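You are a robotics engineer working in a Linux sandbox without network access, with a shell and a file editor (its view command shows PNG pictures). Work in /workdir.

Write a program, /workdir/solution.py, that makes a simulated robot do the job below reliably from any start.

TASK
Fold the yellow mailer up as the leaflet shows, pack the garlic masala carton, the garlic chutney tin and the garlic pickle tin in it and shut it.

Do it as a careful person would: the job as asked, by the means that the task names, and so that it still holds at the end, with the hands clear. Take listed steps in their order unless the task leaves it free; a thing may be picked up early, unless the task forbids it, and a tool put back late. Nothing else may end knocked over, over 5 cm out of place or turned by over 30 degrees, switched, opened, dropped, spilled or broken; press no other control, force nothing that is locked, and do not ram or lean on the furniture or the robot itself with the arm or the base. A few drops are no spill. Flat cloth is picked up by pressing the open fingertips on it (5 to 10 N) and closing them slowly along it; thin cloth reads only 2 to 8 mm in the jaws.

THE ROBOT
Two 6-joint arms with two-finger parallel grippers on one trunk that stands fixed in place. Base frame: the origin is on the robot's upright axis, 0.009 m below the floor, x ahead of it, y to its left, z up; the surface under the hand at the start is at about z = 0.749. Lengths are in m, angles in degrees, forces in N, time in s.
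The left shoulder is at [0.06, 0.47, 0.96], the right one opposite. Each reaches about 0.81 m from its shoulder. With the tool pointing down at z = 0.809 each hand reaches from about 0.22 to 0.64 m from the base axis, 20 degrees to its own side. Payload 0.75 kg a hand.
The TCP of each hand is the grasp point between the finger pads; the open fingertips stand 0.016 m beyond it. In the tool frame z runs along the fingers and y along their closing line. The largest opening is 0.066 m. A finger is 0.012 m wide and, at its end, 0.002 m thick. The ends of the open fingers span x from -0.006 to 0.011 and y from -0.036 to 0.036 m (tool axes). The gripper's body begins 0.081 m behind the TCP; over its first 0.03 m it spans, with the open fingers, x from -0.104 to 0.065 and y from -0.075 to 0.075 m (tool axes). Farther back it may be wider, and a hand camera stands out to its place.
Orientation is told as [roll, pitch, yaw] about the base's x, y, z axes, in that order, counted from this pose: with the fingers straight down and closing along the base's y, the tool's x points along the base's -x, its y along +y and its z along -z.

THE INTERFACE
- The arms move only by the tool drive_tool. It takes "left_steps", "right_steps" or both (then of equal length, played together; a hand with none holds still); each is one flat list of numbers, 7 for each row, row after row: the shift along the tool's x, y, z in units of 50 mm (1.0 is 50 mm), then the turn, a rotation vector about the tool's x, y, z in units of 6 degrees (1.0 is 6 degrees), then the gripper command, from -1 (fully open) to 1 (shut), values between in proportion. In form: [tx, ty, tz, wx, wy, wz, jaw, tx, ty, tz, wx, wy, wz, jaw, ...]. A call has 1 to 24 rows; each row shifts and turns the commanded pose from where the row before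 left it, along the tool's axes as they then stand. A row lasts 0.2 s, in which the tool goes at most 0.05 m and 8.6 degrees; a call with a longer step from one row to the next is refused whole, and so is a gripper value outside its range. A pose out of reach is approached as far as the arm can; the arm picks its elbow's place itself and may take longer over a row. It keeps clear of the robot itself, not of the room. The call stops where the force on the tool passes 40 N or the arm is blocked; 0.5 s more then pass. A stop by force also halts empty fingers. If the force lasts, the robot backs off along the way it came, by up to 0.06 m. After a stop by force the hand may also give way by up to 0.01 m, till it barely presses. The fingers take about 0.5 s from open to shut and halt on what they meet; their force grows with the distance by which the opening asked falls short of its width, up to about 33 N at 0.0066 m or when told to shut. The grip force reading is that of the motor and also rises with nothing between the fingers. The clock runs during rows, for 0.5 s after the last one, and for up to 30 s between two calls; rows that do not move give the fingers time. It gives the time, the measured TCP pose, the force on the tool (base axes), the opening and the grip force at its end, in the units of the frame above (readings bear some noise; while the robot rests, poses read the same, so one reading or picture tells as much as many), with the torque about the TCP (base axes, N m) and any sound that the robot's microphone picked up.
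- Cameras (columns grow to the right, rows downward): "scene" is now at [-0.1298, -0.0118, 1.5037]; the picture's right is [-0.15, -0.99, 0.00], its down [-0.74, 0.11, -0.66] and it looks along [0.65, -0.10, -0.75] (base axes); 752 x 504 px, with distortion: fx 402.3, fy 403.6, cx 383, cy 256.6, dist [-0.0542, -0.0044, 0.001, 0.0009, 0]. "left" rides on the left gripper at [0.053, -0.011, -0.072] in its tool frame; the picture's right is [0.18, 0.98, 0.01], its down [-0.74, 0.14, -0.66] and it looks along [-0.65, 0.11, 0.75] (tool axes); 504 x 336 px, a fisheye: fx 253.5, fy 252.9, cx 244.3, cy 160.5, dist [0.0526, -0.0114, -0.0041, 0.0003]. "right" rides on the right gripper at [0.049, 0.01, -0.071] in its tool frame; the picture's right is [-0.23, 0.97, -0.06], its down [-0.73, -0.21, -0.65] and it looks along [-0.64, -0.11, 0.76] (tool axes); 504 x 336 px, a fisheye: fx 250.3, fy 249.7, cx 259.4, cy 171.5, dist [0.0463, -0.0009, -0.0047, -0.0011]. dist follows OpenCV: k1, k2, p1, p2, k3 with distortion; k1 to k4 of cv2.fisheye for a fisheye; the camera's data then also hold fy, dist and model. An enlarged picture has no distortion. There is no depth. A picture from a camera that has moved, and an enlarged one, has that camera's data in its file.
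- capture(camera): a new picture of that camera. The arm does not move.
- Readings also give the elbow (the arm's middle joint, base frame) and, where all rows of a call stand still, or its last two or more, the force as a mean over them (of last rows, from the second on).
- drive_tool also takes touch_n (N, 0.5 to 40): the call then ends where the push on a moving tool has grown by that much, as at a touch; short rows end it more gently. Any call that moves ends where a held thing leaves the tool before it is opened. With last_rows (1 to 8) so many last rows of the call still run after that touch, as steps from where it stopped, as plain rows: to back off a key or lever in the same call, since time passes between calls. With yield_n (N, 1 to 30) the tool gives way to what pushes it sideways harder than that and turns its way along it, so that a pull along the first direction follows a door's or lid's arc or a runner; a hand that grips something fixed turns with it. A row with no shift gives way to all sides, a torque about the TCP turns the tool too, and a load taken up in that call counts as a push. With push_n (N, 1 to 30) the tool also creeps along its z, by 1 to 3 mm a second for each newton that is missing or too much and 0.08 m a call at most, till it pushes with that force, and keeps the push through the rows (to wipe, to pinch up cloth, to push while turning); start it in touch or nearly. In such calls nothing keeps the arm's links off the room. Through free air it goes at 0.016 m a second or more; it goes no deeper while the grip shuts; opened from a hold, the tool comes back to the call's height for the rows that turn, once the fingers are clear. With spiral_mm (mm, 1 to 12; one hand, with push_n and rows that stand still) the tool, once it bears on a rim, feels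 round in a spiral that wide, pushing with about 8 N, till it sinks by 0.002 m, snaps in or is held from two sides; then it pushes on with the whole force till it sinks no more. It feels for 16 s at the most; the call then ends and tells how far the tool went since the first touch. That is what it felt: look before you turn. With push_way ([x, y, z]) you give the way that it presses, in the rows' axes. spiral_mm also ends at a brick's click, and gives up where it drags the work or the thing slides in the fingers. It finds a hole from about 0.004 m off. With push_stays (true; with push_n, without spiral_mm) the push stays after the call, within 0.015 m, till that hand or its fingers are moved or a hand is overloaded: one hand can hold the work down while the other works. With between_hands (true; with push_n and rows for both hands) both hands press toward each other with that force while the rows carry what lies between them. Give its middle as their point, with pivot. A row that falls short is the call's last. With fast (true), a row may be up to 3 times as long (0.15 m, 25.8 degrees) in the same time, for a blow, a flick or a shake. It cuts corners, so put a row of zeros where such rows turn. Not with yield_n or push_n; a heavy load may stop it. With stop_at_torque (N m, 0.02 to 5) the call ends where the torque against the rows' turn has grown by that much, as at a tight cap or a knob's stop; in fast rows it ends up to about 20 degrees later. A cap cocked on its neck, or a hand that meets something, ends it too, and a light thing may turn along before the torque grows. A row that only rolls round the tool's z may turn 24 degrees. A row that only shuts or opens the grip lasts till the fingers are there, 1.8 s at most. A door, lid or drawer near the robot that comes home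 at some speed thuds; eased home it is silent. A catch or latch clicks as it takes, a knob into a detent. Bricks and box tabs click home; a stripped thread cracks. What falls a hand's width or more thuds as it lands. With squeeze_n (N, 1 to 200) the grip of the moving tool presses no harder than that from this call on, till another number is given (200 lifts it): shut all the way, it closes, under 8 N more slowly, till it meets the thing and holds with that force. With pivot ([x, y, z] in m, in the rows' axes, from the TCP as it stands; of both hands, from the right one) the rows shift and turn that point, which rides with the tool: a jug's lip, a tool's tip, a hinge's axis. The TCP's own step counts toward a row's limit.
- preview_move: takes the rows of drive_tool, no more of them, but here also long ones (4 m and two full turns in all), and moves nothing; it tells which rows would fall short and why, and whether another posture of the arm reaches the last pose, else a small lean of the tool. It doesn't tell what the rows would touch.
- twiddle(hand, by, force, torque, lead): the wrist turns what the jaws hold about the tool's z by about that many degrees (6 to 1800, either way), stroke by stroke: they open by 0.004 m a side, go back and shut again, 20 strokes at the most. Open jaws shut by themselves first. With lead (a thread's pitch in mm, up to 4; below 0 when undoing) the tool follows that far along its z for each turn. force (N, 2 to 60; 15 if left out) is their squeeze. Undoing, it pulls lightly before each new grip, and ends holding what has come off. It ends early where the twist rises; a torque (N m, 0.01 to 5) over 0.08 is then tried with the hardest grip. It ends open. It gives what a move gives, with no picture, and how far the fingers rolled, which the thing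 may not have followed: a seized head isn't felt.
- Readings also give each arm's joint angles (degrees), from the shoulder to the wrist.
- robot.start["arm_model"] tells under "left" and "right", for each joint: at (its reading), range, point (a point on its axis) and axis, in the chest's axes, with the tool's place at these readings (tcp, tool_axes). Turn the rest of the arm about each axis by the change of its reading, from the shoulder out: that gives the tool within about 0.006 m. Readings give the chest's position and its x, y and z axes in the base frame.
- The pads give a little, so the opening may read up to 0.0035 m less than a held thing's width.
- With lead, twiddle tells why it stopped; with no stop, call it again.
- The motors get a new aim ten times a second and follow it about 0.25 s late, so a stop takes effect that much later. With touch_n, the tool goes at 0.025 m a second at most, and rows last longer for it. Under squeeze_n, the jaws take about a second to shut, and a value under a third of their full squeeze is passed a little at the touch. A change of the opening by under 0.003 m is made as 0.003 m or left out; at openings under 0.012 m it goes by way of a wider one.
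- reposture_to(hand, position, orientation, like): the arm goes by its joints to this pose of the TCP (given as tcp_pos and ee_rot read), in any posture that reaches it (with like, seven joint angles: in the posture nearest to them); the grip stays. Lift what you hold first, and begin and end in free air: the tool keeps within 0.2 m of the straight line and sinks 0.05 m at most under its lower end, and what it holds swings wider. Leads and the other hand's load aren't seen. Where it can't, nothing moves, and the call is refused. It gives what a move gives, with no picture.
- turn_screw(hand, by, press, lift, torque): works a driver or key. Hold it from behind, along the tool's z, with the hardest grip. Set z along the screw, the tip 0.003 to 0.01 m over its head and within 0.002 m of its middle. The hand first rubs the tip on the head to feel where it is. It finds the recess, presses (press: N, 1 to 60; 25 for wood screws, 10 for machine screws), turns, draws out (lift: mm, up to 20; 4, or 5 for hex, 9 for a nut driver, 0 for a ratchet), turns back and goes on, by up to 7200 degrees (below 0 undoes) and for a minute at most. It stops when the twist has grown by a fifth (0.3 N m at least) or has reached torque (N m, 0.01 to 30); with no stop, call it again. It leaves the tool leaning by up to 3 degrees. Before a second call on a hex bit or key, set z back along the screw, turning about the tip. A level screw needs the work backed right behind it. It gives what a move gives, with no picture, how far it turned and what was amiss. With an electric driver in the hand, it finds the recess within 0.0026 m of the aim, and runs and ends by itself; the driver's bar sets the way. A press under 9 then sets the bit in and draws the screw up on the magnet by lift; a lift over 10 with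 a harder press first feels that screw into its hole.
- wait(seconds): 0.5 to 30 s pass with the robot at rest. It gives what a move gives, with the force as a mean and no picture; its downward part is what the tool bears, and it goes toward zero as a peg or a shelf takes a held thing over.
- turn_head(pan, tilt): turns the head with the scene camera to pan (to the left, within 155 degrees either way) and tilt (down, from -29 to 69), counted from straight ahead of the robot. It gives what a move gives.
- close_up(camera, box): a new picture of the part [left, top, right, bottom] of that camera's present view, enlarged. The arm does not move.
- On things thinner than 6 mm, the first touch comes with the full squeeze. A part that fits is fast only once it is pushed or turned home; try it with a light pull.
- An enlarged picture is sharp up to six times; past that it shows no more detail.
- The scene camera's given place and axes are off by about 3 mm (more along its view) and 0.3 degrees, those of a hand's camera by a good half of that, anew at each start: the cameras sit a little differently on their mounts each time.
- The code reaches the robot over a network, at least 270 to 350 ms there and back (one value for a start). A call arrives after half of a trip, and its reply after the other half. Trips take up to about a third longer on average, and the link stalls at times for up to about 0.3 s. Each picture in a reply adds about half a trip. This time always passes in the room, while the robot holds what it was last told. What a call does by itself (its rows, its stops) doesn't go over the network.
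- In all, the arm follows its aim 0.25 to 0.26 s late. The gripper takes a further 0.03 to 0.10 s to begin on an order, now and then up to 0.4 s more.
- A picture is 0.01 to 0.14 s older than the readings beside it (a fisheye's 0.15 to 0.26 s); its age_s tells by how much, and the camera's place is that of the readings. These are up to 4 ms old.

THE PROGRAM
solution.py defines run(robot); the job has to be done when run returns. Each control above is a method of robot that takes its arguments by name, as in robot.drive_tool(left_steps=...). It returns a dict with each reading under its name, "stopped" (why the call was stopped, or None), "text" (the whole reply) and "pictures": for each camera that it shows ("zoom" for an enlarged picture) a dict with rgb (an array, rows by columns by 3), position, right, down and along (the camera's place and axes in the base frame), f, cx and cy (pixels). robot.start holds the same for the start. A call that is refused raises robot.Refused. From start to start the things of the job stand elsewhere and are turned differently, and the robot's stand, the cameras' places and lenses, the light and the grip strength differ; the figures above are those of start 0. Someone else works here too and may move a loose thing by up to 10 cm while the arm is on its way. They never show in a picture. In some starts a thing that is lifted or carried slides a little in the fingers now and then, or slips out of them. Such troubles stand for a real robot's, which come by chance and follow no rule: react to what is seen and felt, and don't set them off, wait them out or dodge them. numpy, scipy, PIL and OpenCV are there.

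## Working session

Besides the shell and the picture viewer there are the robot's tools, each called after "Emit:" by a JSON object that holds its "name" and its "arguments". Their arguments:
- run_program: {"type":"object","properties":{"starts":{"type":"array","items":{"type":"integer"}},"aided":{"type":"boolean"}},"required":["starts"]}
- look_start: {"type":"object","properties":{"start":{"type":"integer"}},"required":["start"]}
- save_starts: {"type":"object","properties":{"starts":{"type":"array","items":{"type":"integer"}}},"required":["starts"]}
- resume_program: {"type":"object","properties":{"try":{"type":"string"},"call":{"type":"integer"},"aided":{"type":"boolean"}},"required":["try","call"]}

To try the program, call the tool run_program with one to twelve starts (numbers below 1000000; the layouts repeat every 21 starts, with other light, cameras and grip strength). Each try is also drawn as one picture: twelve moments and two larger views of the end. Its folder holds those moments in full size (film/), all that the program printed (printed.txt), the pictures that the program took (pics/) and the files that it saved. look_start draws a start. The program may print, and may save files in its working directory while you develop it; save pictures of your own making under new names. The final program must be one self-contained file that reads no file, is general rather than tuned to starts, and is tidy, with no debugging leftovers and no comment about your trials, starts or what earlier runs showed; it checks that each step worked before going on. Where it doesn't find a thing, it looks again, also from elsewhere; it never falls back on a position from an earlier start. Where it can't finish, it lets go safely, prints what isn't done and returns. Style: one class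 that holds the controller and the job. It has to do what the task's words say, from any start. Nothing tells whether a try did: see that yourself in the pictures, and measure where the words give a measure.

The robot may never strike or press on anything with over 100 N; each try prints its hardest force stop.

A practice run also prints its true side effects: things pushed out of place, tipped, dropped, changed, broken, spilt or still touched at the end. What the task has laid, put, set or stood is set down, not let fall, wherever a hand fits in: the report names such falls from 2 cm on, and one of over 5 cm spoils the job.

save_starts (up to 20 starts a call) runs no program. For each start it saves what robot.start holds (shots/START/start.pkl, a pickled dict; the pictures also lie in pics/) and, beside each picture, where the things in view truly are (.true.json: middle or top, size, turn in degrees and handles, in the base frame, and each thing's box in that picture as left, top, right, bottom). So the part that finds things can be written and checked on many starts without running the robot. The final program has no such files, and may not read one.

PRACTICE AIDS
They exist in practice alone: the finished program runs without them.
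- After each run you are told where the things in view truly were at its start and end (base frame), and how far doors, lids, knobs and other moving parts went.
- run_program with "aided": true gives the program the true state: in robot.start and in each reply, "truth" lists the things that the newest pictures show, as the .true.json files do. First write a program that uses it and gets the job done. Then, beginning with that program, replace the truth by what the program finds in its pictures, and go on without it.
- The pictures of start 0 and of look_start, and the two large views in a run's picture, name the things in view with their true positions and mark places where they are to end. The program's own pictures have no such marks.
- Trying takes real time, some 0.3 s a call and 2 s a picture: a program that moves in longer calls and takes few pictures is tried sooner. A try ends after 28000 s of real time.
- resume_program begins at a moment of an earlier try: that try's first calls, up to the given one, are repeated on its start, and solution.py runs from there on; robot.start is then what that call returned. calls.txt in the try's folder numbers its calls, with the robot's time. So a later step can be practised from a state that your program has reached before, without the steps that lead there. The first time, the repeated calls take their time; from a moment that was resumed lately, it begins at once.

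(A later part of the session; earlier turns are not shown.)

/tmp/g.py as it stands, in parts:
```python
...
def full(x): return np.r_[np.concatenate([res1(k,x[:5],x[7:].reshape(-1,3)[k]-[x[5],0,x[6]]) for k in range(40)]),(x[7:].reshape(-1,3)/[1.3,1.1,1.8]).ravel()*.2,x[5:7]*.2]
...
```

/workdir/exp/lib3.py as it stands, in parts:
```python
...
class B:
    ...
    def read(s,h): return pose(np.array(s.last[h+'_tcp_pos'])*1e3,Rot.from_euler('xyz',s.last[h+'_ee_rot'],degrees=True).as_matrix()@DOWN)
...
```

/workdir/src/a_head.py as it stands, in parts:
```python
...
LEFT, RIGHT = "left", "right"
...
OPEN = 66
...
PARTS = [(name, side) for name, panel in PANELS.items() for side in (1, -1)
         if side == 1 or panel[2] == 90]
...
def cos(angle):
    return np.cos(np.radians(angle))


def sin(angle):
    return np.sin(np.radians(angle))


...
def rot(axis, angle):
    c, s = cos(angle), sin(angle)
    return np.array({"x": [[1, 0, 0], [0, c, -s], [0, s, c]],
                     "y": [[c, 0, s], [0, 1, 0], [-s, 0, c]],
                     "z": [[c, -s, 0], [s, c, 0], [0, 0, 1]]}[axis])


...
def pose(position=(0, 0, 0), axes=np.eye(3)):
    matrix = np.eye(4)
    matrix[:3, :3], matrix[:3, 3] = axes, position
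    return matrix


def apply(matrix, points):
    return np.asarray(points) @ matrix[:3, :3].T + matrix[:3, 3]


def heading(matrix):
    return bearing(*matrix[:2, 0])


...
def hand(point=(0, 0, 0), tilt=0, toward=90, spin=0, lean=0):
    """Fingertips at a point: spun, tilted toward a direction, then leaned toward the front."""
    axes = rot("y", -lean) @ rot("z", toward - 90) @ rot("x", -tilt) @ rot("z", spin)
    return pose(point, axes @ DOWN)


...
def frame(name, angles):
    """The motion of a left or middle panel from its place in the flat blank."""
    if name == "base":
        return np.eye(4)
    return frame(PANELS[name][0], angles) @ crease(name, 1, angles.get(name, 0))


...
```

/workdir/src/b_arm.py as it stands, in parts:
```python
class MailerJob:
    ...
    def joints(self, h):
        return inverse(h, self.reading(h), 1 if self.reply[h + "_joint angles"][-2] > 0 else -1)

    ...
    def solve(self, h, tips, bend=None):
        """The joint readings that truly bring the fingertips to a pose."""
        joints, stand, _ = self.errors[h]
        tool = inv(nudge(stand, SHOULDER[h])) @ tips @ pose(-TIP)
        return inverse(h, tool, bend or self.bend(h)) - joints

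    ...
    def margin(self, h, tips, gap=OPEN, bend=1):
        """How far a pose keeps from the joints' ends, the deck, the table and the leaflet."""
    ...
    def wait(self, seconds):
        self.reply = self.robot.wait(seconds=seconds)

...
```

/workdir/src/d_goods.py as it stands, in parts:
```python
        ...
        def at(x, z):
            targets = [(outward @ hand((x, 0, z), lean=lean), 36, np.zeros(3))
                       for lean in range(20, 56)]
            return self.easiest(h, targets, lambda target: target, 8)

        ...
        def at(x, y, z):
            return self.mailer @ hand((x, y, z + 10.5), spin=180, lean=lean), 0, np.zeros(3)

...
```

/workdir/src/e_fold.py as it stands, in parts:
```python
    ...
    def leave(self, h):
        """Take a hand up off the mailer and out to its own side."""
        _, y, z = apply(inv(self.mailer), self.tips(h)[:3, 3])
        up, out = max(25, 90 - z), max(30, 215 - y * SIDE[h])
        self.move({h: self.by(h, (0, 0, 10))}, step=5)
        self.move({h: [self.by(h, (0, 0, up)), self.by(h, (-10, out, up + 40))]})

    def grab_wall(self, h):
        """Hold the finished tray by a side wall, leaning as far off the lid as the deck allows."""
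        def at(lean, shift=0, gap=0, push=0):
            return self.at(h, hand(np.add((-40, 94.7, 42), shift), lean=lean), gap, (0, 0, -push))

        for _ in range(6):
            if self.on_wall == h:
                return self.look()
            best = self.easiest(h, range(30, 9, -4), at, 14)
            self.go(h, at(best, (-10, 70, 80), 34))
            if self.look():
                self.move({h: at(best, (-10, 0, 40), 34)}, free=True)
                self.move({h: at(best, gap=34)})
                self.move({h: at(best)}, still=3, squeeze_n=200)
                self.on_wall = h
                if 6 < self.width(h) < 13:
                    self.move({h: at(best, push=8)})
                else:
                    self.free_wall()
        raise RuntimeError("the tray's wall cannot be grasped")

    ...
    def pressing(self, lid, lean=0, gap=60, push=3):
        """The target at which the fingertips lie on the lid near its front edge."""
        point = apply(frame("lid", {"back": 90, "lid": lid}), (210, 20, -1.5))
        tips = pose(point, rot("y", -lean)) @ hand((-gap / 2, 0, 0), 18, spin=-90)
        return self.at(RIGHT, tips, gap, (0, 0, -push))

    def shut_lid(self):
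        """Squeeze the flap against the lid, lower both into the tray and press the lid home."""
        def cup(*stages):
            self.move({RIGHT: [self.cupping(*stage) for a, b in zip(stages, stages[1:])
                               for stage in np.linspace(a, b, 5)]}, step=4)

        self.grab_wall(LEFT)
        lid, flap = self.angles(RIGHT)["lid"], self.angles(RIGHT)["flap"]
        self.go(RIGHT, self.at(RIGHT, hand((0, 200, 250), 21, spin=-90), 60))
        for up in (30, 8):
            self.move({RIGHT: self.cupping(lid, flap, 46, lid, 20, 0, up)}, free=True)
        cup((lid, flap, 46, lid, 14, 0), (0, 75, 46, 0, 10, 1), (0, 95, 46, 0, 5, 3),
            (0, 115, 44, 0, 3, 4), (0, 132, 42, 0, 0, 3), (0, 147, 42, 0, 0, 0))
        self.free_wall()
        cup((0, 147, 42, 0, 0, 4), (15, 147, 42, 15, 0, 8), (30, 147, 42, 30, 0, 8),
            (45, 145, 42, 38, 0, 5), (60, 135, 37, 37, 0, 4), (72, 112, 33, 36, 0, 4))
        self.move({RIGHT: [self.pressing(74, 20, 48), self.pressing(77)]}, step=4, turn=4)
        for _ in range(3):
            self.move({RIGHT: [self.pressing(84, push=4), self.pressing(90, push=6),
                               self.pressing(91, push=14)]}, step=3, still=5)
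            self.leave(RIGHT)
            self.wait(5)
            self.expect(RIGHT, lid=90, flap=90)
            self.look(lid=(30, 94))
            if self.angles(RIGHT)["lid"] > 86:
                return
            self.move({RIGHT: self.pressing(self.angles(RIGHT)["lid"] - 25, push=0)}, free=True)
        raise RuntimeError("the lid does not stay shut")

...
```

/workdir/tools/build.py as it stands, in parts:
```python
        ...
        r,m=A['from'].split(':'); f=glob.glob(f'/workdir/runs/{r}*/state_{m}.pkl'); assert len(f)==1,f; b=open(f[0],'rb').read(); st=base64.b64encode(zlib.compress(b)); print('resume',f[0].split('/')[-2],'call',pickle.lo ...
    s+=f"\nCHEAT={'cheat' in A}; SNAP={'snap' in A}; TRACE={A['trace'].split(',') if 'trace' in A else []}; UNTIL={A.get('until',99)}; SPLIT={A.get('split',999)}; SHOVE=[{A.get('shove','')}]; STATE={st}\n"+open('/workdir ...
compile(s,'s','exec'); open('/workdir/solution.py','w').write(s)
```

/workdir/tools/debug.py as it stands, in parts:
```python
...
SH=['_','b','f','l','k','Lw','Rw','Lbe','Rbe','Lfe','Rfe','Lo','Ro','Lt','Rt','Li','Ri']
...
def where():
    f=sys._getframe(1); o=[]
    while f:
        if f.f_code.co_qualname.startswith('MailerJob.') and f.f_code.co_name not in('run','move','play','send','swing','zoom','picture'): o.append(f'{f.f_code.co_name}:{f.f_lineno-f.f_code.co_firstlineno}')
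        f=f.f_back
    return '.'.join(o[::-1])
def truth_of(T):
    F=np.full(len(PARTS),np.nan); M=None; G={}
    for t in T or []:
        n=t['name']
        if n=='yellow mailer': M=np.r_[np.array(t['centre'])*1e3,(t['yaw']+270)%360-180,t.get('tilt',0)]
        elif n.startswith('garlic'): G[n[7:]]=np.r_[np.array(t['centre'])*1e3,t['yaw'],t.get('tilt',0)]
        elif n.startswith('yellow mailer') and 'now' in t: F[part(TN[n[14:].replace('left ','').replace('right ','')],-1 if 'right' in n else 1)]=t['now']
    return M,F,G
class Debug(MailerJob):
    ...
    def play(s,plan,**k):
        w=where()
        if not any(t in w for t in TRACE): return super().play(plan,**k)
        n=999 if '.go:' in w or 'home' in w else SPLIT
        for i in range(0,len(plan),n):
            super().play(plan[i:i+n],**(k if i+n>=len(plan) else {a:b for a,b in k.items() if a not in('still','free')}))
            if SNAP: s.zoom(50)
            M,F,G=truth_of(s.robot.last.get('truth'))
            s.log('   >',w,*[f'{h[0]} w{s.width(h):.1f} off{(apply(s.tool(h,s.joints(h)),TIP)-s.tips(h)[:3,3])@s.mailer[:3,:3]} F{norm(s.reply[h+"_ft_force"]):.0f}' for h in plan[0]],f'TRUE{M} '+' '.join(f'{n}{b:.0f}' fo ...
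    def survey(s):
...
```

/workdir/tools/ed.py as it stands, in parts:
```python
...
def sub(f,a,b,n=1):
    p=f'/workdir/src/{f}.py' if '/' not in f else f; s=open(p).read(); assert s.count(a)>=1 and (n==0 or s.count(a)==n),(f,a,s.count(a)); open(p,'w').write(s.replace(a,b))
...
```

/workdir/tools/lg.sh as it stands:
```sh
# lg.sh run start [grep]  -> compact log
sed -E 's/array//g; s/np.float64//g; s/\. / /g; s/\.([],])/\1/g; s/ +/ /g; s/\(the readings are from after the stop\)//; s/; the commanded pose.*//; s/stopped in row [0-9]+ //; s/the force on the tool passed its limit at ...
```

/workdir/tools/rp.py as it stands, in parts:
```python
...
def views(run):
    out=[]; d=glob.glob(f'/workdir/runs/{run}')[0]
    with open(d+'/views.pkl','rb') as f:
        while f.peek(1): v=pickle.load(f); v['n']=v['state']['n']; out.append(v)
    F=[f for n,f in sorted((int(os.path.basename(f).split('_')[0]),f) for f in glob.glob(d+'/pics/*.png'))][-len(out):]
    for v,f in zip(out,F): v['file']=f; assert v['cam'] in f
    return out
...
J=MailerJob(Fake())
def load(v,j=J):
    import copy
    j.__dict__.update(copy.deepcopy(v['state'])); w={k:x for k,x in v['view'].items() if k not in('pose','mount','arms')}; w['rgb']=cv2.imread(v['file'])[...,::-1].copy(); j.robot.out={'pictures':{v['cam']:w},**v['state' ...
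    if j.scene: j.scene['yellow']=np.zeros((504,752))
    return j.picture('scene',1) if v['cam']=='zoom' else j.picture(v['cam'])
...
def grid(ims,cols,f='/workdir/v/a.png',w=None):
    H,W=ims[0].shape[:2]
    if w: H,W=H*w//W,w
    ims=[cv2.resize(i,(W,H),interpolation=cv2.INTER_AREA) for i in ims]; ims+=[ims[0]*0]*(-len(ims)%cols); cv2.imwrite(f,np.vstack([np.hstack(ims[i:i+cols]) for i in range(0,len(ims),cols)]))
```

View /workdir/v/a.png

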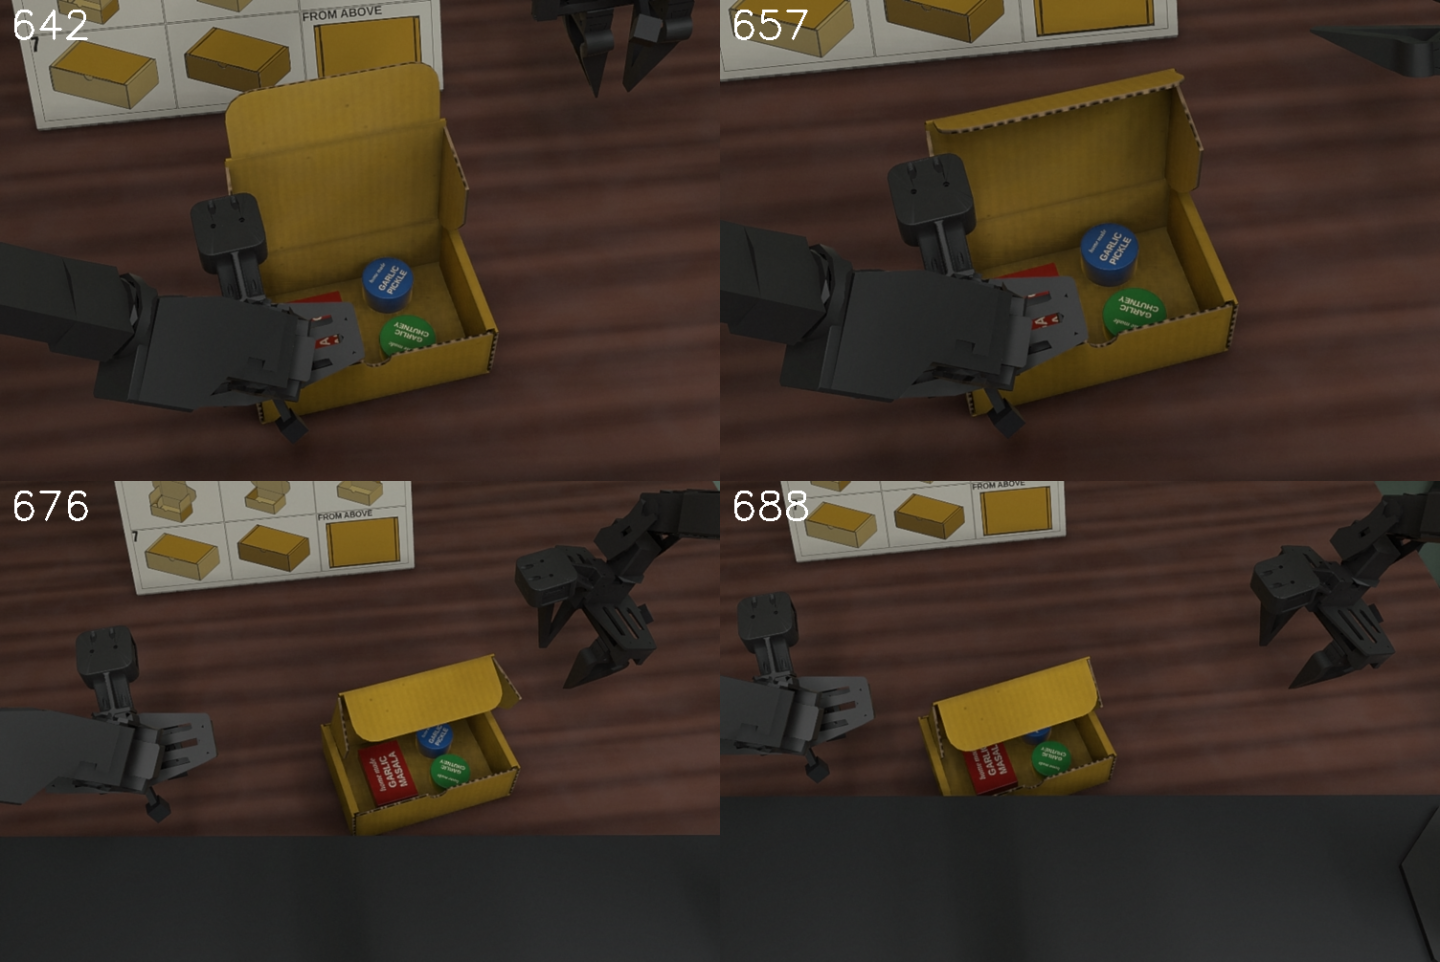

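```bash
cd /workdir && export OMP_NUM_THREADS=1 && python - <<'E'
exec(open('tools/rp.py').read())
v=views('069_start52')
t=[x for x in v if x['n']==657][0]['truth']
for x in t:
    if 'wing' in x['name'] or 'tuck' in x['name']: print(x)
for d in sorted(glob.glob('runs/06[0189]_start*')):
    r=d[5:]
    V=views(r)
    pre=[v for v in V if v['where'].startswith('fold_flap') and 'grab' not in v['where']]
    post=[v for v in V if v['where'].startswith('shut_lid') and 'grab' not in v['where']]
    if not post: continue
    F=np.full(len(PARTS),np.nan)
    for v in V:
        if v['n']<=pre[-1]['n']:
            G=truth_of(v['truth'])[1]; F=np.where(np.isnan(G),F,G)
    G=truth_of(post[0]['truth'])[1]
    print(r,'pre b,f,l,k,Lw,Rw',F[1:7],'o',F[11:13],'t',F[13:15],'post',G[1:7])
E
```

```text
{'name': 'yellow mailer left lid wing', 'centre': [0.374, 0.107, 0.856], 'handles': [[0.352, 0.103, 0.869]], 'moves': 'turns', 'axis': [-0.01, 0.0, 1.0], 'pivot': [0.397, 0.112, 0.854], 'now': 85.9, 'shut_open': [90.0, 0.0]}
{'name': 'yellow mailer tuck flap', 'centre': [0.4, 0.022, 0.933], 'handles': [[0.384, 0.018, 0.945]], 'moves': 'turns', 'axis': [0.28, -0.96, 0.0], 'pivot': [0.421, 0.029, 0.915], 'now': 51.2, 'shut_open': [90.0, 0.0]}
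{'name': 'yellow mailer right lid wing', 'centre': [0.424, -0.063, 0.856], 'handles': [[0.402, -0.07, 0.869]], 'moves': 'turns', 'axis': [0.01, 0.0, -1.0], 'pivot': [0.446, -0.055, 0.854], 'now': 86.9, 'shut_open': [90.0, 0.0]}
060_start21 pre b,f,l,k,Lw,Rw [89.5 89.4  1.5 52.7 87.4 87.7] o [89.6 89.6] t [88.8 88.5] post [ nan  nan 91.   nan 89.1 89.1]
060_start22 pre b,f,l,k,Lw,Rw [89.7 89.4  1.2 51.3 86.7 86.9] o [89.6 89.6] t [89.8 83.4] post [ nan  nan  nan  nan 89.1 89.1]
060_start27 pre b,f,l,k,Lw,Rw [89.2 89.4  1.5 53.7 87.  87.7] o [89.6 89.6] t [88.8 85.5] post [ nan  nan  nan  nan 89.1 89.1]
060_start28 pre b,f,l,k,Lw,Rw [89.3 89.4  1.5 52.9 87.7 87.8] o [89.6 89.7] t [85.7 78.6] post [ nan  nan 90.9  nan 89.1 89.1]
060_start29 pre b,f,l,k,Lw,Rw [89.7 89.4  1.2 52.1 87.7 87.9] o [89.6 89.6] t [89.9 86.4] post [ nan  nan 90.9  nan 89.1 89.1]
060_start30 pre b,f,l,k,Lw,Rw [89.4 89.3  1.4 53.5 86.6 87.6] o [89.6 89.6] t [86.5 86.4] post [ nan  nan 90.9  nan 89.1 89.1]
060_start31 pre b,f,l,k,Lw,Rw [89.5 89.4  1.  51.6 87.2 86.9] o [89.6 89.6] t [88.7 87.4] post [ nan  nan  nan  nan 89.1 89.1]
061_start25 pre b,f,l,k,Lw,Rw [89.4 89.4  1.5 53.2 87.6 87.8] o [89.6 89.6] t [87.2 87.5] post [ nan  nan 90.8  nan 89.1 89.1]
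061_start26 pre b,f,l,k,Lw,Rw [89.6 89.4  1.  50.3 86.7 87.3] o [89.6 89.6] t [91.9 88.3] post [ nan  nan 90.8  nan 89.  89.1]
061_start32 pre b,f,l,k,Lw,Rw [89.7 89.4  1.1 51.2 86.4 86.1] o [89.6 89.6] t [86.2 90.2] post [ nan  nan 90.9  nan 89.1 89.1]
061_start34 pre b,f,l,k,Lw,Rw [90.1 88.8  1.2 50.7 86.  86.2] o [89.7 89.6] t [88.3 89.7] post [ nan  nan 90.9  nan 89.1 89.1]
061_start35 pre b,f,l,k,Lw,Rw [89.2 89.4  0.2 54.7 87.2 87.9] o [89.6 89.6] t [88.8 87.7] post [ nan  nan  nan  nan 89.1 89.1]
061_start36 pre b,f,l,k,Lw,Rw [89.6 89.4  1.3 52.4 87.5 87.9] o [89.6 89.6] t [91.1 86.2] post [ nan  nan 90.9  nan 89.1 89.1]
061_start44 pre b,f,l,k,Lw,Rw [89.5 89.4  1.4 52.7 87.  86.8] o [89.6 89.6] t [88.4 86.9] post [ nan  nan 91.   nan 89.1 89.1]
068_start24 pre b,f,l,k,Lw,Rw [89.6 89.4  1.5 53.2 86.4 88.3] o [89.6 89.6] t [88.6 89.5] post [ nan  nan  nan  nan 89.1 89.1]
068_start37 pre b,f,l,k,Lw,Rw [89.6 89.4  1.6 53.9 86.3 87. ] o [89.6 89.6] t [89.7 89.4] post [  nan   nan   nan 103.2  88.4  88.4]
068_start38 pre b,f,l,k,Lw,Rw [89.2 89.3  1.5 52.7 86.7 87.9] o [89.6 89.6] t [91.  87.4] post [ nan  nan 90.9  nan 89.1 89.1]
068_start39 pre b,f,l,k,Lw,Rw [89.4 89.4  1.6 52.9 87.  87.6] o [89.6 89.6] t [90.2 87.8] post [ nan  nan 90.9  nan 89.1 89.1]
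068_start40 pre b,f,l,k,Lw,Rw [89.6 89.4  1.3 51.6 87.  86.3] o [89.6 89.6] t [89.8 89.1] post [ nan  nan 90.9  nan 89.1 89.1]
068_start42 pre b,f,l,k,Lw,Rw [89.2 89.4  1.6 52.8 87.6 88.3] o [89.6 89.6] t [90.7 89.9] post [ nan  nan 90.9  nan 89.1 89.1]
068_start43 pre b,f,l,k,Lw,Rw [89.4 89.1  1.5 53.4 86.9 88. ] o [89.6 89.6] t [91.9 89.6] post [ nan  nan  nan  nan 89.  89.1]
068_start54 pre b,f,l,k,Lw,Rw [89.7 89.3  1.4 52.  86.8 87.5] o [89.6 89.6] t [90.5 88.7] post [ nan  nan 90.2  nan 89.  89. ]Traceback (most recent call last):
  File "<stdin>", line 14, in <module>
IndexError: list index out of range
```

```bash
cd /workdir && export OMP_NUM_THREADS=1 && cat tools/ed.py tools/build.py && cp -r src /tmp/src_070 && python - <<'E'
exec(open('tools/ed.py').read())
import re
p='src/e_fold.py'; s=open(p).read()
s=s.replace("""self.pressing(91, push=14)]}, step=3, still=5)
            self.leave(RIGHT)
            self.wait(5)""","""self.pressing(91, push=14)]}, step=3)
            self.wait(30)
            self.leave(RIGHT)
            self.wait(30)""").replace("range(30, 9, -4), at, 14)","range(30, 9, -4), at, 8)")
open(p,'w').write(s)
p='tools/debug.py'; s=open(p).read()
s=s.replace("""' '.join(f'{n}{b:.0f}' for n,b in zip(SH,F) if abs(b)>2.5) if SNAP""","""' '.join(f'{n}{b:.1f}' for n,b in zip(SH[:7] if s.done>12 else SH,F) if abs(b)>2.5) if SNAP""")
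open(p,'w').write(s)
E
python tools/build.py snap trace=shut_lid:18,shut_lid:19,shut_lid:2 from=069_start49:15
```

```text
import re
def sub(f,a,b,n=1):
    p=f'/workdir/src/{f}.py' if '/' not in f else f; s=open(p).read(); assert s.count(a)>=1 and (n==0 or s.count(a)==n),(f,a,s.count(a)); open(p,'w').write(s.replace(a,b))
def meth(f,name,new):
    """replace a method (up to the next def/decorator/section)"""
    p=f'/workdir/src/{f}.py'; s=open(p).read(); m=re.search(rf'^    def {name}\(.*?(?=^    def |^    @|^    # ---|^def |\Z)',s,re.S|re.M); assert m,name
    open(p,'w').write(s[:m.start()]+(new.strip('\n')+'\n\n' if new.strip() else '')+s[m.end():])
"""build.py [final] | [cheat] [snap] [trace=a,b] [until=N] [from=RUN:MARK]"""
import sys,glob,pickle,zlib,base64
A=dict((a.split('=')+[1])[:2] for a in sys.argv[1:])
s=''.join(open(f).read().rstrip('\n')+'\n\n' for f in sorted(glob.glob('/workdir/src/?_*.py'))).rstrip('\n')+'\n'
if 'final' not in A:
    st=None
    if 'from' in A:
        r,m=A['from'].split(':'); f=glob.glob(f'/workdir/runs/{r}*/state_{m}.pkl'); assert len(f)==1,f; b=open(f[0],'rb').read(); st=base64.b64encode(zlib.compress(b)); print('resume',f[0].split('/')[-2],'call',pickle.loads(b)['n'])
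    s+=f"\nCHEAT={'cheat' in A}; SNAP={'snap' in A}; TRACE={A['trace'].split(',') if 'trace' in A else []}; UNTIL={A.get('until',99)}; SPLIT={A.get('split',999)}; SHOVE=[{A.get('shove','')}]; STATE={st}\n"+open('/workdir/tools/debug.py').read()
compile(s,'s','exec'); open('/workdir/solution.py','w').write(s)
resume 069_start49 call 660
```

Emit:
{"name": "resume_program", "arguments": {"try": "069_start49", "call": 660, "aided": true}}

```text
start 49: the program ran to its end; ended at 1666 s after 37 calls; force stops 0; side effects: none; picture: runs/071_start49/film.png
truly, at the start (base frame, m): yellow mailer middle [0.293, 0.086, 0.745], turned -92.0 degrees; garlic masala carton middle [0.432, -0.348, 0.753], turned -95.0 degrees; yellow mailer inside top [0.297, 0.086, 0.746], turned -92.0 degrees; garlic chutney tin middle [0.511, -0.147, 0.754], turned -148.0 degrees; garlic pickle tin middle [0.346, 0.41, 0.756], turned 104.0 degrees; yellow mailer left lid wing middle [0.483, 0.189, 0.745], turned to 0.0 degrees (shut 90.0, open 0.0); yellow mailer left back ear middle [0.39, 0.205, 0.745], turned to 0.0 degrees (shut 90.0, open 0.0); yellow mailer left inner wall middle [0.302, 0.285, 0.745], turned to 0.0 degrees (shut 90.0, open 0.0); yellow mailer left wall top middle [0.3, 0.251, 0.745], turned to 0.0 degrees (shut 90.0, open 0.0); yellow mailer right wall top middle [0.286, -0.078, 0.745], turned to 0.0 degrees (shut 90.0, open 0.0); yellow mailer right inner wall middle [0.285, -0.113, 0.745], turned to 0.0 degrees (shut 90.0, open 0.0); yellow mailer right outer wall middle [0.288, -0.044, 0.745], turned to 0.0 degrees (shut 90.0, open 0.0); yellow mailer left outer wall middle [0.299, 0.216, 0.745], turned to 0.0 degrees (shut 90.0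, open 0.0); yellow mailer right front ear middle [0.197, -0.032, 0.745], turned to -0.0 degrees (shut 90.0, open 0.0); yellow mailer right back ear middle [0.38, -0.04, 0.745], turned to 0.0 degrees (shut 90.0, open 0.0); yellow mailer lid middle [0.478, 0.078, 0.745], turned to -0.0 degrees (shut 90.0, open 0.0)
truly, at the end (base frame, m): yellow mailer middle [0.351, -0.004, 0.745], turned -75.0 degrees; garlic masala carton middle [0.347, 0.028, 0.756], turned 15.0 degrees; garlic pickle tin middle [0.389, -0.029, 0.759], turned 78.0 degrees; yellow mailer right wall top middle [0.375, -0.096, 0.808], turned to 89.7 degrees (shut 90.0, open 0.0); yellow mailer right front ear middle [0.342, -0.105, 0.775], turned to 89.5 degrees (shut 90.0, open 0.0); yellow mailer right outer wall middle [0.376, -0.099, 0.776], turned to 89.6 degrees (shut 90.0, open 0.0); yellow mailer right lid wing middle [0.373, -0.088, 0.782], turned to 89.3 degrees (shut 90.0, open 0.0); yellow mailer right inner wall middle [0.374, -0.092, 0.777], turned to 89.6 degrees (shut 90.0, open 0.0); yellow mailer front wall middle [0.291, -0.02, 0.776], turned to 89.3 degrees (shut 90.0, open 0.0); yellow mailer tuck flap middle [0.295, -0.019, 0.776], turned to 92.0 degrees (shut 90.0, open 0.0); yellow mailer lid middle [0.351, -0.004, 0.806], turned to 90.7 degrees (shut 90.0, open 0.0)
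truly, parts that move: yellow mailer left lid wing turns from 90 (shut) to 0 (open) degrees: 0 at the start, 0 to 89.1 on the way, 89 at the end; yellow mailer left back ear turns from 90 (shut) to 0 (open) degrees: 0 at the start, 0 to 0 on the way, 0 at the end; yellow mailer left inner wall turns from 90 (shut) to 0 (open) degrees: 0 at the start, 0 to 91.7 on the way, 91.1 at the end; yellow mailer left wall top turns from 90 (shut) to 0 (open) degrees: 0 at the start, 0 to 88.8 on the way, 88.2 at the end; yellow mailer right wall top turns from 90 (shut) to 0 (open) degrees: 0 at the start, 0 to 89.8 on the way, 89.7 at the end; yellow mailer right inner wall turns from 90 (shut) to 0 (open) degrees: 0 at the start, 0 to 89.6 on the way, 89.6 at the end; yellow mailer right outer wall turns from 90 (shut) to 0 (open) degrees: 0 at the start, 0 to 89.6 on the way, 89.6 at the end; yellow mailer left outer wall turns from 90 (shut) to 0 (open) degrees: 0 at the start, 0 to 89.6 on the way, 89.6 at the end
```

```bash
cd /workdir; W=200 bash tools/lg.sh 071 49 '.' | tail -12
```

```text
660 0s STEP shutting the lid
661 0s look shut_lid:6.grab_wall:7 True met0.68 M[361.6 4.1 746.5 16.4] err[-4.4 -0.9 1.5 0.4] b92(89) f90 k54 Lw87 Rw90 Lbe99 Rbe87 Lfe84(90) Rfe90 Lo88(90) Ro89 Lt77(89!!) Rt100 Li86(92) Ri94(90)
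675 1572s > shut_lid:18 r w59.1 off[2.3 -4.4 -1 ] F26 TRUE[351 -3 745 15 0] b90.9 f89.4 l91.4 k92.5 Lw89.1 Rw89.3
678 1606s > shut_lid:21.leave:4 r w59.4 off[-2.9 -0.2 -6.9] F7 TRUE[351 -4 745 15 0] b91.2 f89.3 l90.7 k92.0 Lw89.0 Rw89.3
680 1609s > shut_lid:21.leave:5 r w59.4 off[-1 2.2 -1.2] F12 TRUE[351 -4 745 15 0] l90.7 k92.0 Lw89.0 Rw89.3
686 1641s look shut_lid:24 False met0.58 M[346.5 -6 746.5 15 ] err[-4.5 -2 1.5 -0 ] b90 f89 l93(91) k90 Lw87(89) Rw90 Lbe100 Rbe92 Lfe86(90) Rfe95(90) Lo89 Ro89 Lt75(88!!) Rt102(90!!) Li85(91) Ri94(90
686 1641s MARK 16
691 1654s ANCHOR let_go:13.home:3 right [0 0 0 0 -0 -0] [-0.1 -0.4 0.1 -0.1 -0 0.1]
```

```bash
cd /workdir && export OMP_NUM_THREADS=1 && python - <<'E'
exec(open('tools/ed.py').read())
sub('e_fold',"""(0, 75, 46, 0, 10, 1), (0, 95, 46, 0, 5, 3),
            (0, 115, 44, 0, 3, 4), (0, 132, 42, 0, 0, 3), (0, 147, 42, 0, 0, 0))""","""(0, 75, 46, 0, 10, 1), (0, 95, 46, 2, 5, 2),
            (0, 112, 48, 5, 3, 2), (0, 125, 54, 8, 0, 2))""")
sub('e_fold',"""cup((0, 147, 42, 0, 0, 4), (15, 147, 42, 15, 0, 8), (30, 147, 42, 30, 0, 8),
            (45, 145, 42, 38, 0, 5), (60, 135, 37, 37, 0, 4), (72, 112, 33, 36, 0, 4))""","""cup((0, 125, 54, 8, 0, 2), (15, 125, 54, 23, 0, 2), (30, 125, 54, 37, 0, 2),
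            (45, 125, 50, 38, 0, 2), (60, 120, 40, 37, 0, 3), (72, 108, 33, 36, 0, 3))""")
E
python tools/build.py snap split=8 trace=shut_lid from=069_start49:15
```

```text
resume 069_start49 call 660
```

Emit:
{"name": "resume_program", "arguments": {"try": "069_start49", "call": 660, "aided": true}}

```text
start 49: the program ran to its end; ended at 1690 s after 69 calls; force stops 0; side effects: none; picture: runs/072_start49/film.png
truly, at the start (base frame, m): yellow mailer middle [0.293, 0.086, 0.745], turned -92.0 degrees; garlic masala carton middle [0.432, -0.348, 0.753], turned -95.0 degrees; yellow mailer inside top [0.297, 0.086, 0.746], turned -92.0 degrees; garlic chutney tin middle [0.511, -0.147, 0.754], turned -148.0 degrees; garlic pickle tin middle [0.346, 0.41, 0.756], turned 104.0 degrees; yellow mailer left lid wing middle [0.483, 0.189, 0.745], turned to 0.0 degrees (shut 90.0, open 0.0); yellow mailer left back ear middle [0.39, 0.205, 0.745], turned to 0.0 degrees (shut 90.0, open 0.0); yellow mailer left inner wall middle [0.302, 0.285, 0.745], turned to 0.0 degrees (shut 90.0, open 0.0); yellow mailer left wall top middle [0.3, 0.251, 0.745], turned to 0.0 degrees (shut 90.0, open 0.0); yellow mailer right wall top middle [0.286, -0.078, 0.745], turned to 0.0 degrees (shut 90.0, open 0.0); yellow mailer right inner wall middle [0.285, -0.113, 0.745], turned to 0.0 degrees (shut 90.0, open 0.0); yellow mailer right outer wall middle [0.288, -0.044, 0.745], turned to 0.0 degrees (shut 90.0, open 0.0); yellow mailer left outer wall middle [0.299, 0.216, 0.745], turned to 0.0 degrees (shut 90.0, open 0.0); yellow mailer right front ear middle [0.197, -0.032, 0.745], turned to -0.0 degrees (shut 90.0, open 0.0); yellow mailer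 right back ear middle [0.38, -0.04, 0.745], turned to 0.0 degrees (shut 90.0, open 0.0); yellow mailer lid middle [0.478, 0.078, 0.745], turned to -0.0 degrees (shut 90.0, open 0.0)
truly, at the end (base frame, m): yellow mailer middle [0.362, 0.001, 0.745], turned -74.0 degrees; garlic masala carton middle [0.356, 0.031, 0.756], turned 17.0 degrees; garlic pickle tin middle [0.399, -0.025, 0.759], turned 79.0 degrees; yellow mailer right wall top middle [0.388, -0.09, 0.808], turned to 89.7 degrees (shut 90.0, open 0.0); yellow mailer right front ear middle [0.355, -0.1, 0.775], turned to 89.5 degrees (shut 90.0, open 0.0); yellow mailer right outer wall middle [0.389, -0.094, 0.776], turned to 89.6 degrees (shut 90.0, open 0.0); yellow mailer right inner wall middle [0.387, -0.087, 0.777], turned to 89.6 degrees (shut 90.0, open 0.0); yellow mailer right lid wing middle [0.387, -0.083, 0.782], turned to 89.3 degrees (shut 90.0, open 0.0); yellow mailer front wall middle [0.302, -0.016, 0.776], turned to 89.4 degrees (shut 90.0, open 0.0); yellow mailer tuck flap middle [0.305, -0.016, 0.775], turned to 88.4 degrees (shut 90.0, open 0.0); yellow mailer lid middle [0.362, 0.001, 0.805], turned to 91.2 degrees (shut 90.0, open 0.0)
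truly, parts that move: yellow mailer left lid wing turns from 90 (shut) to 0 (open) degrees: 0 at the start, 0 to 89.1 on the way, 89.1 at the end; yellow mailer left back ear turns from 90 (shut) to 0 (open) degrees: 0 at the start, 0 to 0 on the way, 0 at the end; yellow mailer left inner wall turns from 90 (shut) to 0 (open) degrees: 0 at the start, 0 to 91.7 on the way, 91.1 at the end; yellow mailer left wall top turns from 90 (shut) to 0 (open) degrees: 0 at the start, 0 to 88.8 on the way, 88.2 at the end; yellow mailer right wall top turns from 90 (shut) to 0 (open) degrees: 0 at the start, 0 to 89.8 on the way, 89.7 at the end; yellow mailer right inner wall turns from 90 (shut) to 0 (open) degrees: 0 at the start, 0 to 89.6 on the way, 89.6 at the end; yellow mailer right outer wall turns from 90 (shut) to 0 (open) degrees: 0 at the start, 0 to 89.6 on the way, 89.6 at the end; yellow mailer left outer wall turns from 90 (shut) to 0 (open) degrees: 0 at the start, 0 to 89.7 on the way, 89.6 at the end
```

```bash
cd /workdir && export OMP_NUM_THREADS=1; W=150 bash tools/lg.sh 072 49 '.' | tail -32; python - <<'E'
exec(open('tools/rp.py').read())
V=views('072_start49')
V=V[4:9:2]+V[12:24:2]
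grid([cv2.putText(cv2.imread(v['file']),str(v['n']),(10,40),0,1.4,(255,255,255),2) for v in V],3,w=480)
E
```

```text
660 0s STEP shutting the lid
661 0s look shut_lid:6.grab_wall:7 True met0.68 M[361.6 4.1 746.5 16.4] err[-4.4 -0.9 1.5 0.4] b92(89) f90 k54 Lw87 Rw90 Lbe99 Rbe87 Lfe84(90) Rfe90 L
664 1536s > shut_lid:8.go:11 r w59.9 off[-0.2 -2.4 2.7] F12 TRUE[366 5 745 16 0] b89.2 f89.4 k53.5 Lw87.5 Rw89.3
666 1539s > shut_lid:10 r w56.8 off[1.7 -1.9 6.8] F3 TRUE[366 5 745 16 0] b89.3 f89.4 k53.5 Lw87.5 Rw89.3
668 1541s > shut_lid:10 r w56.8 off[-1.1 -2.9 10.9] F5 TRUE[366 5 745 16 0] b89.3 f89.4 k53.5 Lw87.5 Rw89.3
670 1544s > shut_lid:11.cup:1 r w53.8 off[-0.7 -1.1 -8 ] F26 TRUE[366 5 745 16 0] b89.3 f89.4 l3.9 k72.0 Lw87.5 Rw89.3
672 1547s > shut_lid:11.cup:1 r w53.8 off[-0.2 -1.2 -6.5] F21 TRUE[366 5 745 16 0] b89.5 f89.4 l6.5 k100.6 Lw87.5 Rw89.3
674 1551s > shut_lid:11.cup:1 r w48.2 off[-2.8 0.5 -10 ] F18 TRUE[366 5 745 16 0] b89.5 f89.4 l6.3 k127.9 Lw87.5 Rw89.3
676 1552s > shut_lid:11.cup:1 r w48.2 off[-2.9 0.6 -8.5] F19 TRUE[366 5 745 16 0] b89.6 f89.4 l5.7 k131.8 Lw87.5 Rw89.3
678 1555s > shut_lid:13.free_wall:2 l w8.7 off[5 -0.3 0.6] F8 TRUE[366 5 745 16 0] b89.6 f88.6 l5.0 k131.6 Lw87.5 Rw89.3
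680 1557s > shut_lid:13.free_wall:3 l w29.7 off[5.3 0.2 -1.3] F6 TRUE[364 5 745 17 0] b89.6 f88.8 k127.7 Lw87.5 Rw89.3
682 1560s > shut_lid:13.free_wall:4 l w29.7 off[4.1 -0.3 -1.6] F10 TRUE[364 5 745 17 0] b89.7 f89.1 k127.7 Lw87.5 Rw89.3
684 1563s > shut_lid:14.cup:1 r w47.9 off[-1.7 -0.8 -10.1] F16 TRUE[364 4 745 17 0] b91.2 f89.3 l12.5 k128.2 Lw87.5 Rw89.3
686 1566s > shut_lid:14.cup:1 r w47.9 off[0.6 -2.3 -8.3] F12 TRUE[364 3 745 16 0] b91.2 f89.3 l24.5 k127.8 Lw87.5 Rw89.3
688 1569s > shut_lid:14.cup:1 r w47.3 off[3.2 -2.2 -2.5] F9 TRUE[363 3 745 16 0] b91.2 f89.3 l33.8 k126.7 Lw87.4 Rw89.3
689 !! shut_lid:14.cup:1 (right hand): the held thing left the tool
691 1575s > shut_lid:14.cup:1 r w40.9 off[-0.4 -1.9 -4.8] F12 TRUE[362 2 745 16 0] b91.2 f89.4 l51.5 k130.5 Lw88.1 Rw89.3
692 !! shut_lid:14.cup:1 (right hand): the held thing left the tool
694 1579s > shut_lid:14.cup:1 r w39.5 off[0.4 -2.2 -2.9] F5 TRUE[362 2 745 16 0] b91.2 f89.4 l63.5 k126.3 Lw88.4 Rw89.3
696 1582s > shut_lid:14.cup:1 r w39.8 off[1.4 -2.4 -2.3] F5 TRUE[362 1 745 16 0] b91.2 f89.4 l71.3 k122.5 Lw88.6 Rw89.3
698 1586s > shut_lid:16 r w56.3 off[-1.3 -2.9 -4.7] F11 TRUE[362 1 745 16 0] b91.2 f89.3 l77.0 k99.8 Lw88.7 Rw89.3
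700 1588s > shut_lid:16 r w60.8 off[1 -3.3 -3.9] F10 TRUE[362 1 745 16 0] b91.2 f89.3 l78.0 k99.2 Lw88.8 Rw89.3
702 1591s > shut_lid:18 r w60.2 off[0.4 -4.9 -2.1] F17 TRUE[362 1 745 16 0] b91.0 f89.2 l91.3 k88.3 Lw89.1 Rw89.3
704 1593s > shut_lid:18 r w60.2 off[0.6 -6 -1.8] F25 TRUE[362 1 745 16 0] b90.8 f89.3 l91.4 k88.1 Lw89.1 Rw89.3
707 1627s > shut_lid:21.leave:4 r w60.5 off[-2.6 0.1 -4.1] F8 TRUE[362 1 745 16 0] b91.0 f89.4 l91.2 k88.4 Lw89.1 Rw89.3
709 1630s > shut_lid:21.leave:5 r w60.5 off[0.2 1.2 0.2] F11 TRUE[362 1 745 16 0] f89.4 l91.2 Lw89.1 Rw89.3
711 1632s > shut_lid:21.leave:5 r w60.5 off[-0.2 -0.3 0.9] F12 TRUE[362 1 745 16 0] f89.4 l91.2 Lw89.1 Rw89.3
717 1663s look shut_lid:24 True met0.56 M[357.7 -1.1 746.5 16.4] err[-4.3 -2.1 1.5 0.4] b90 f89 l93(91) k90 Lw87(89) Rw90 Lbe100 Rbe91 Lfe86(90) Rfe93
717 1663s MARK 16
722 1677s ANCHOR let_go:13.home:3 right [0 0 0 0 0 -0] [0.3 -0.4 0.2 -0.1 -0.1 0.1]
728 1687s ANCHOR let_go:13.home:3 left [-0 0 0 0 0 -0] [-0.8 -0.7 0.6 -0.2 0.2 -0 ]
```

View /workdir/v/a.png

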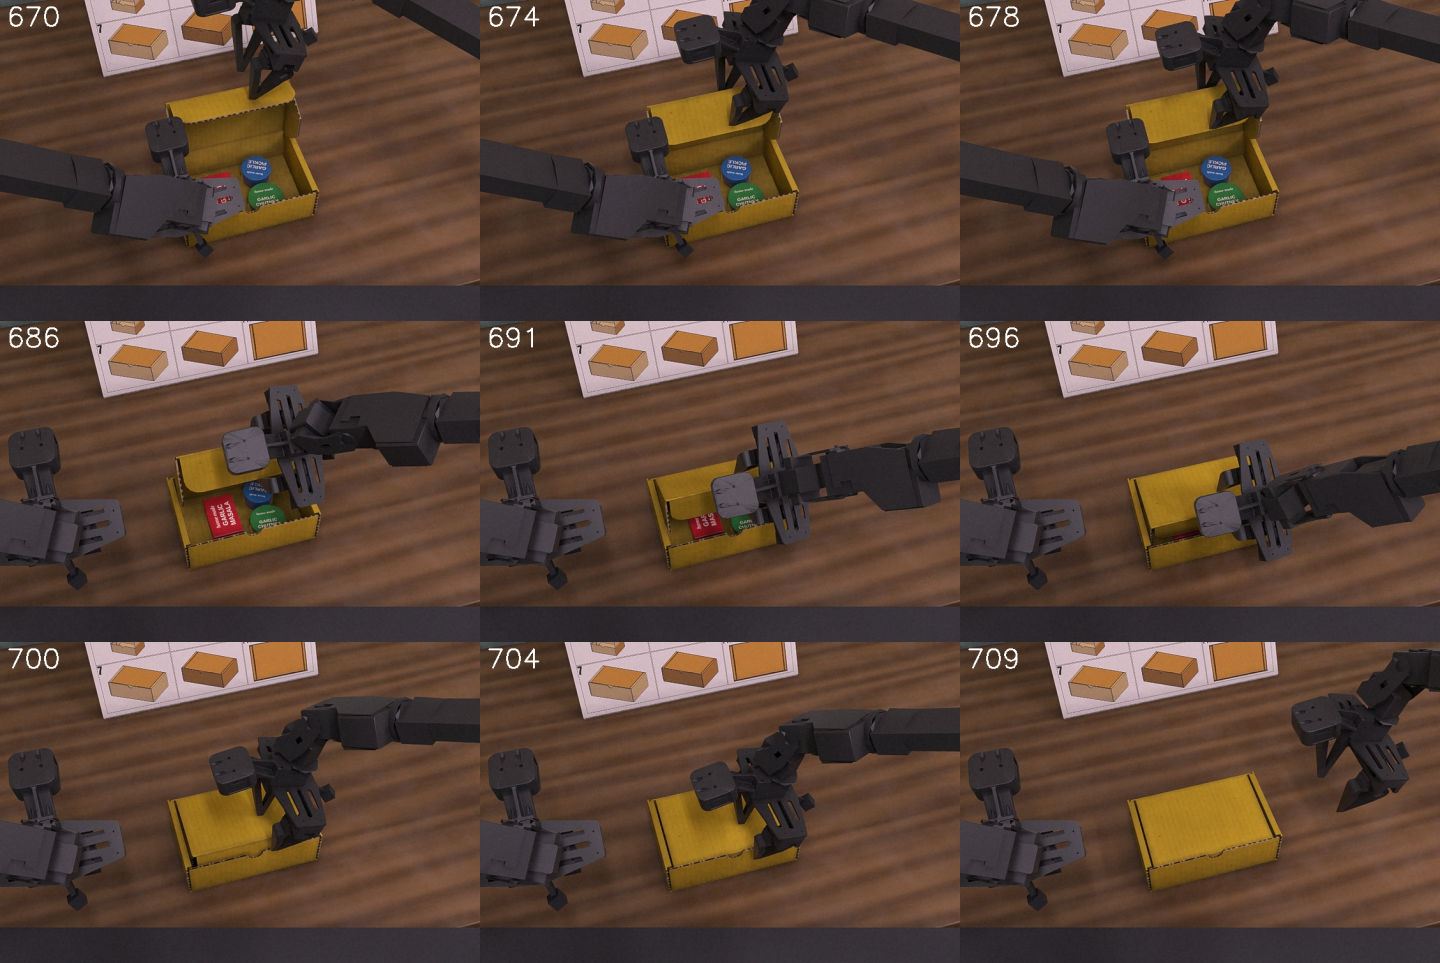

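```bash
cd /workdir && export OMP_NUM_THREADS=1; tail -70 runs/072_start49/calls.txt | head -12 | cut -c1-200; python - <<'E'
exec(open('tools/rp.py').read())
np.set_printoptions(precision=2)
for v in views('072_start49')[1:9]:
    load(v); h=RIGHT
    print(v['n'],'want',J.want[h],'lag',J.joints(h)-J.want[h],'droop',J.droop[h],'sl',J.sliding[h])
E
```

```text
660 1526.4 s close_up
661 1526.9 s close_up
662 1532.9 s drive_tool
663 1535.8 s drive_tool
664 1536.3 s close_up
665 1539.3 s drive_tool
666 1539.7 s close_up
667 1541.0 s drive_tool
668 1541.4 s close_up
669 1544.0 s drive_tool
670 1544.4 s close_up
671 1547.1 s drive_tool
664 want [ 28.68  16.58  79.8   20.37  80.81 -80.28] lag [-0.23 -0.24 -0.2  -0.16  0.45  0.11] droop [ 0.13  0.31  0.36 -0.3  -0.28 -0.02] sl [ 1.  1. -1. -1.  1. -1.]
666 want [ 45.2   56.79  11.39  19.14 103.49 -54.61] lag [-0.32 -3.97  6.71  0.03 -3.61 -1.53] droop [-0.09 -0.39  1.06 -0.27 -0.98 -0.72] sl [ 1.  1. -1.  1.  1.  1.]
668 want [ 45.23  54.65  19.58  18.8   97.77 -56.6 ] lag [-0.24 -0.59 -0.93  0.2   1.18  0.46] droop [-0.26 -0.81  0.41 -0.13 -0.28 -0.4 ] sl [ 1. -1.  1. -1. -1. -1.]
670 want [ 45.95  45.49  40.36  18.06  85.57 -60.08] lag [ 0.03  0.93 -0.38 -0.28  0.54  0.47] droop [-0.26 -0.81  0.41 -0.13 -0.28 -0.4 ] sl [ 1. -1.  1. -1. -1. -1.]
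672 want [ 46.82  40.77  53.04  17.13  75.49 -62.47] lag [ 0.09  0.91 -0.64 -0.6   0.67  0.65] droop [-0.26 -0.81  0.41 -0.13 -0.28 -0.4 ] sl [ 1. -1.  1. -1. -1. -1.]
674 want [ 47.77  37.57  62.61  15.61  65.35 -64.36] lag [ 0.35  0.84  0.16 -0.51  0.05  0.63] droop [-0.26 -0.81  0.41 -0.13 -0.28 -0.4 ] sl [ 1. -1.  1. -1. -1. -1.]
676 want [ 48.1   36.74  65.42  15.12  62.08 -64.85] lag [ 0.37  0.82 -0.11 -0.6   0.38  0.64] droop [-0.26 -0.81  0.41 -0.13 -0.28 -0.4 ] sl [ 1. -1.  1. -1. -1. -1.]
678 want [ 48.1   36.74  65.42  15.12  62.08 -64.85] lag [ 0.4   0.8  -0.04 -0.73  0.29  0.61] droop [-0.26 -0.81  0.41 -0.13 -0.28 -0.4 ] sl [ 1. -1.  1. -1. -1. -1.]
```

```bash
cd /workdir && export OMP_NUM_THREADS=1; grep -n "def work_place" -A16 src/d_goods.py; python - <<'E'
exec(open('tools/rp.py').read())
import itertools
def cupping(self, lid, flap, radius, lean, slack, up, y, tilt):
    angles = {"back": 90, "lid": lid, "flap": flap}
    point = apply(frame("flap", angles), (244.8 + radius, y, -1.5))
    gap = min(OPEN, (radius * sin(flap) + 1.5 - 1.5 * cos(flap) + slack) / cos(lid - lean))
    tips = pose(point, rot("y", -lean)) @ hand((gap / 2, 0, up), tilt, spin=-90)
    return self.at(RIGHT, tips, gap)
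S=[pickle.load(open(f,'rb')) for f in sorted(glob.glob('runs/06[189]*/state_15.pkl'))]
print(np.array([[*s['mailer'][:3,3],heading(s['mailer'])] for s in S]).T)
for y,tilt in ((20,21),(35,21),(35,26),(35,30),(45,28)):
    o=[]
    for s in S:
        J.__dict__.update(s)
        for d in ((0,0,0),(12,12,0),(-15,0,0)):
            J.mailer=pose(d)@s['mailer']
            o.append([J.solve(RIGHT,cupping(J,0,50,46,0,20,25,y,tilt)[0],1)[2]]+[J.margin(RIGHT,*cupping(J,*st,0,0,y,tilt)[:2]) for st in ((0,125,54,8),(30,125,54,37),(60,120,40,37),(72,108,33,36))])
    print(y,tilt,np.min(o,0),np.median(o,0))
E
```

```text
44:    def work_place(self, h, x, y, yaw, flat=False):
45-        """A pose for the mailer near the wished one, on the table and short of the leaflet.
46-
47-        It gives way to the table's edge along a circle round the hand's shoulder.
48-        """
49-        place = pose((x, y * SIDE[h], self.mailer[2, 3]), rot("z", yaw * SIDE[h]))
50-        bearers = [(x, y * side, 0) for x, y in ((-60, 100), (-25, 165)) for side in (1, -1)]
51-        over = max(0, -apply(inv(self.table) @ place, bearers)[:, 0].min())
52-        inward, around = self.table[:3, 0], rot("z", 25 * SIDE[h])[:, 0]
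53-        place = pose(around * over / max(around @ inward, 0.5)) @ place
54-        if flat and self.leaflet is not None:
55-            over = max(0, apply(inv(self.leaflet) @ place, self.points)[:, 0].max() + 12)
56-            place = pose(-inward * over) @ place
57-        return place
58-
59-    def spot(self, name, view, centre, half):
60-        """Note a good's place and direction, if the picture shows it in that area."""
[[360.8 365.1 358.2 360.3 356.  358.3 358.4 357.3 358.7 357.4 359.2 361.5 366.3 356.9 357.5 342.1 361.5 358.3 359.1]
 [  1.2   1.7   5.2   4.3   9.5   3.8   1.8   5.9   2.7   1.9   2.3   0.1   4.6   4.4   4.3  -8.6   4.3   3.4   7.4]
 [738.5 735.2 736.9 738.8 734.4 750.5 737.1 746.7 740.2 733.7 740.9 748.4 753.3 737.9 744.5 741.  746.5 736.7 735.8]
 [ 15.3  14.9  16.7  15.6  16.1  15.7  15.2  15.4  15.   16.5  15.7  15.1  16.2  15.9  15.4  14.6  16.4  15.7  16.4]]
20 21 [11.2 28.8 -2.8 -5.9 -6.4] [37.3 34.8  1.3 -2.  -2.6]
35 21 [11.2 30.7 -4.4 -7.2 -7.6] [42.5 36.5 -0.3 -3.4 -3.8]
35 26 [ 25.2  32.  -11.3 -11.7 -10.5] [49.1 37.4 -6.7 -8.4 -6.7]
35 30 [ 34.5  32.3 -11.9  -8.9  -6.9] [53.7 36.5 -7.7 -5.  -3.3]
45 28 [ 34.6  33.1 -11.9 -10.4  -8.4] [53.8 37.3 -7.9 -6.6 -4.6]
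```

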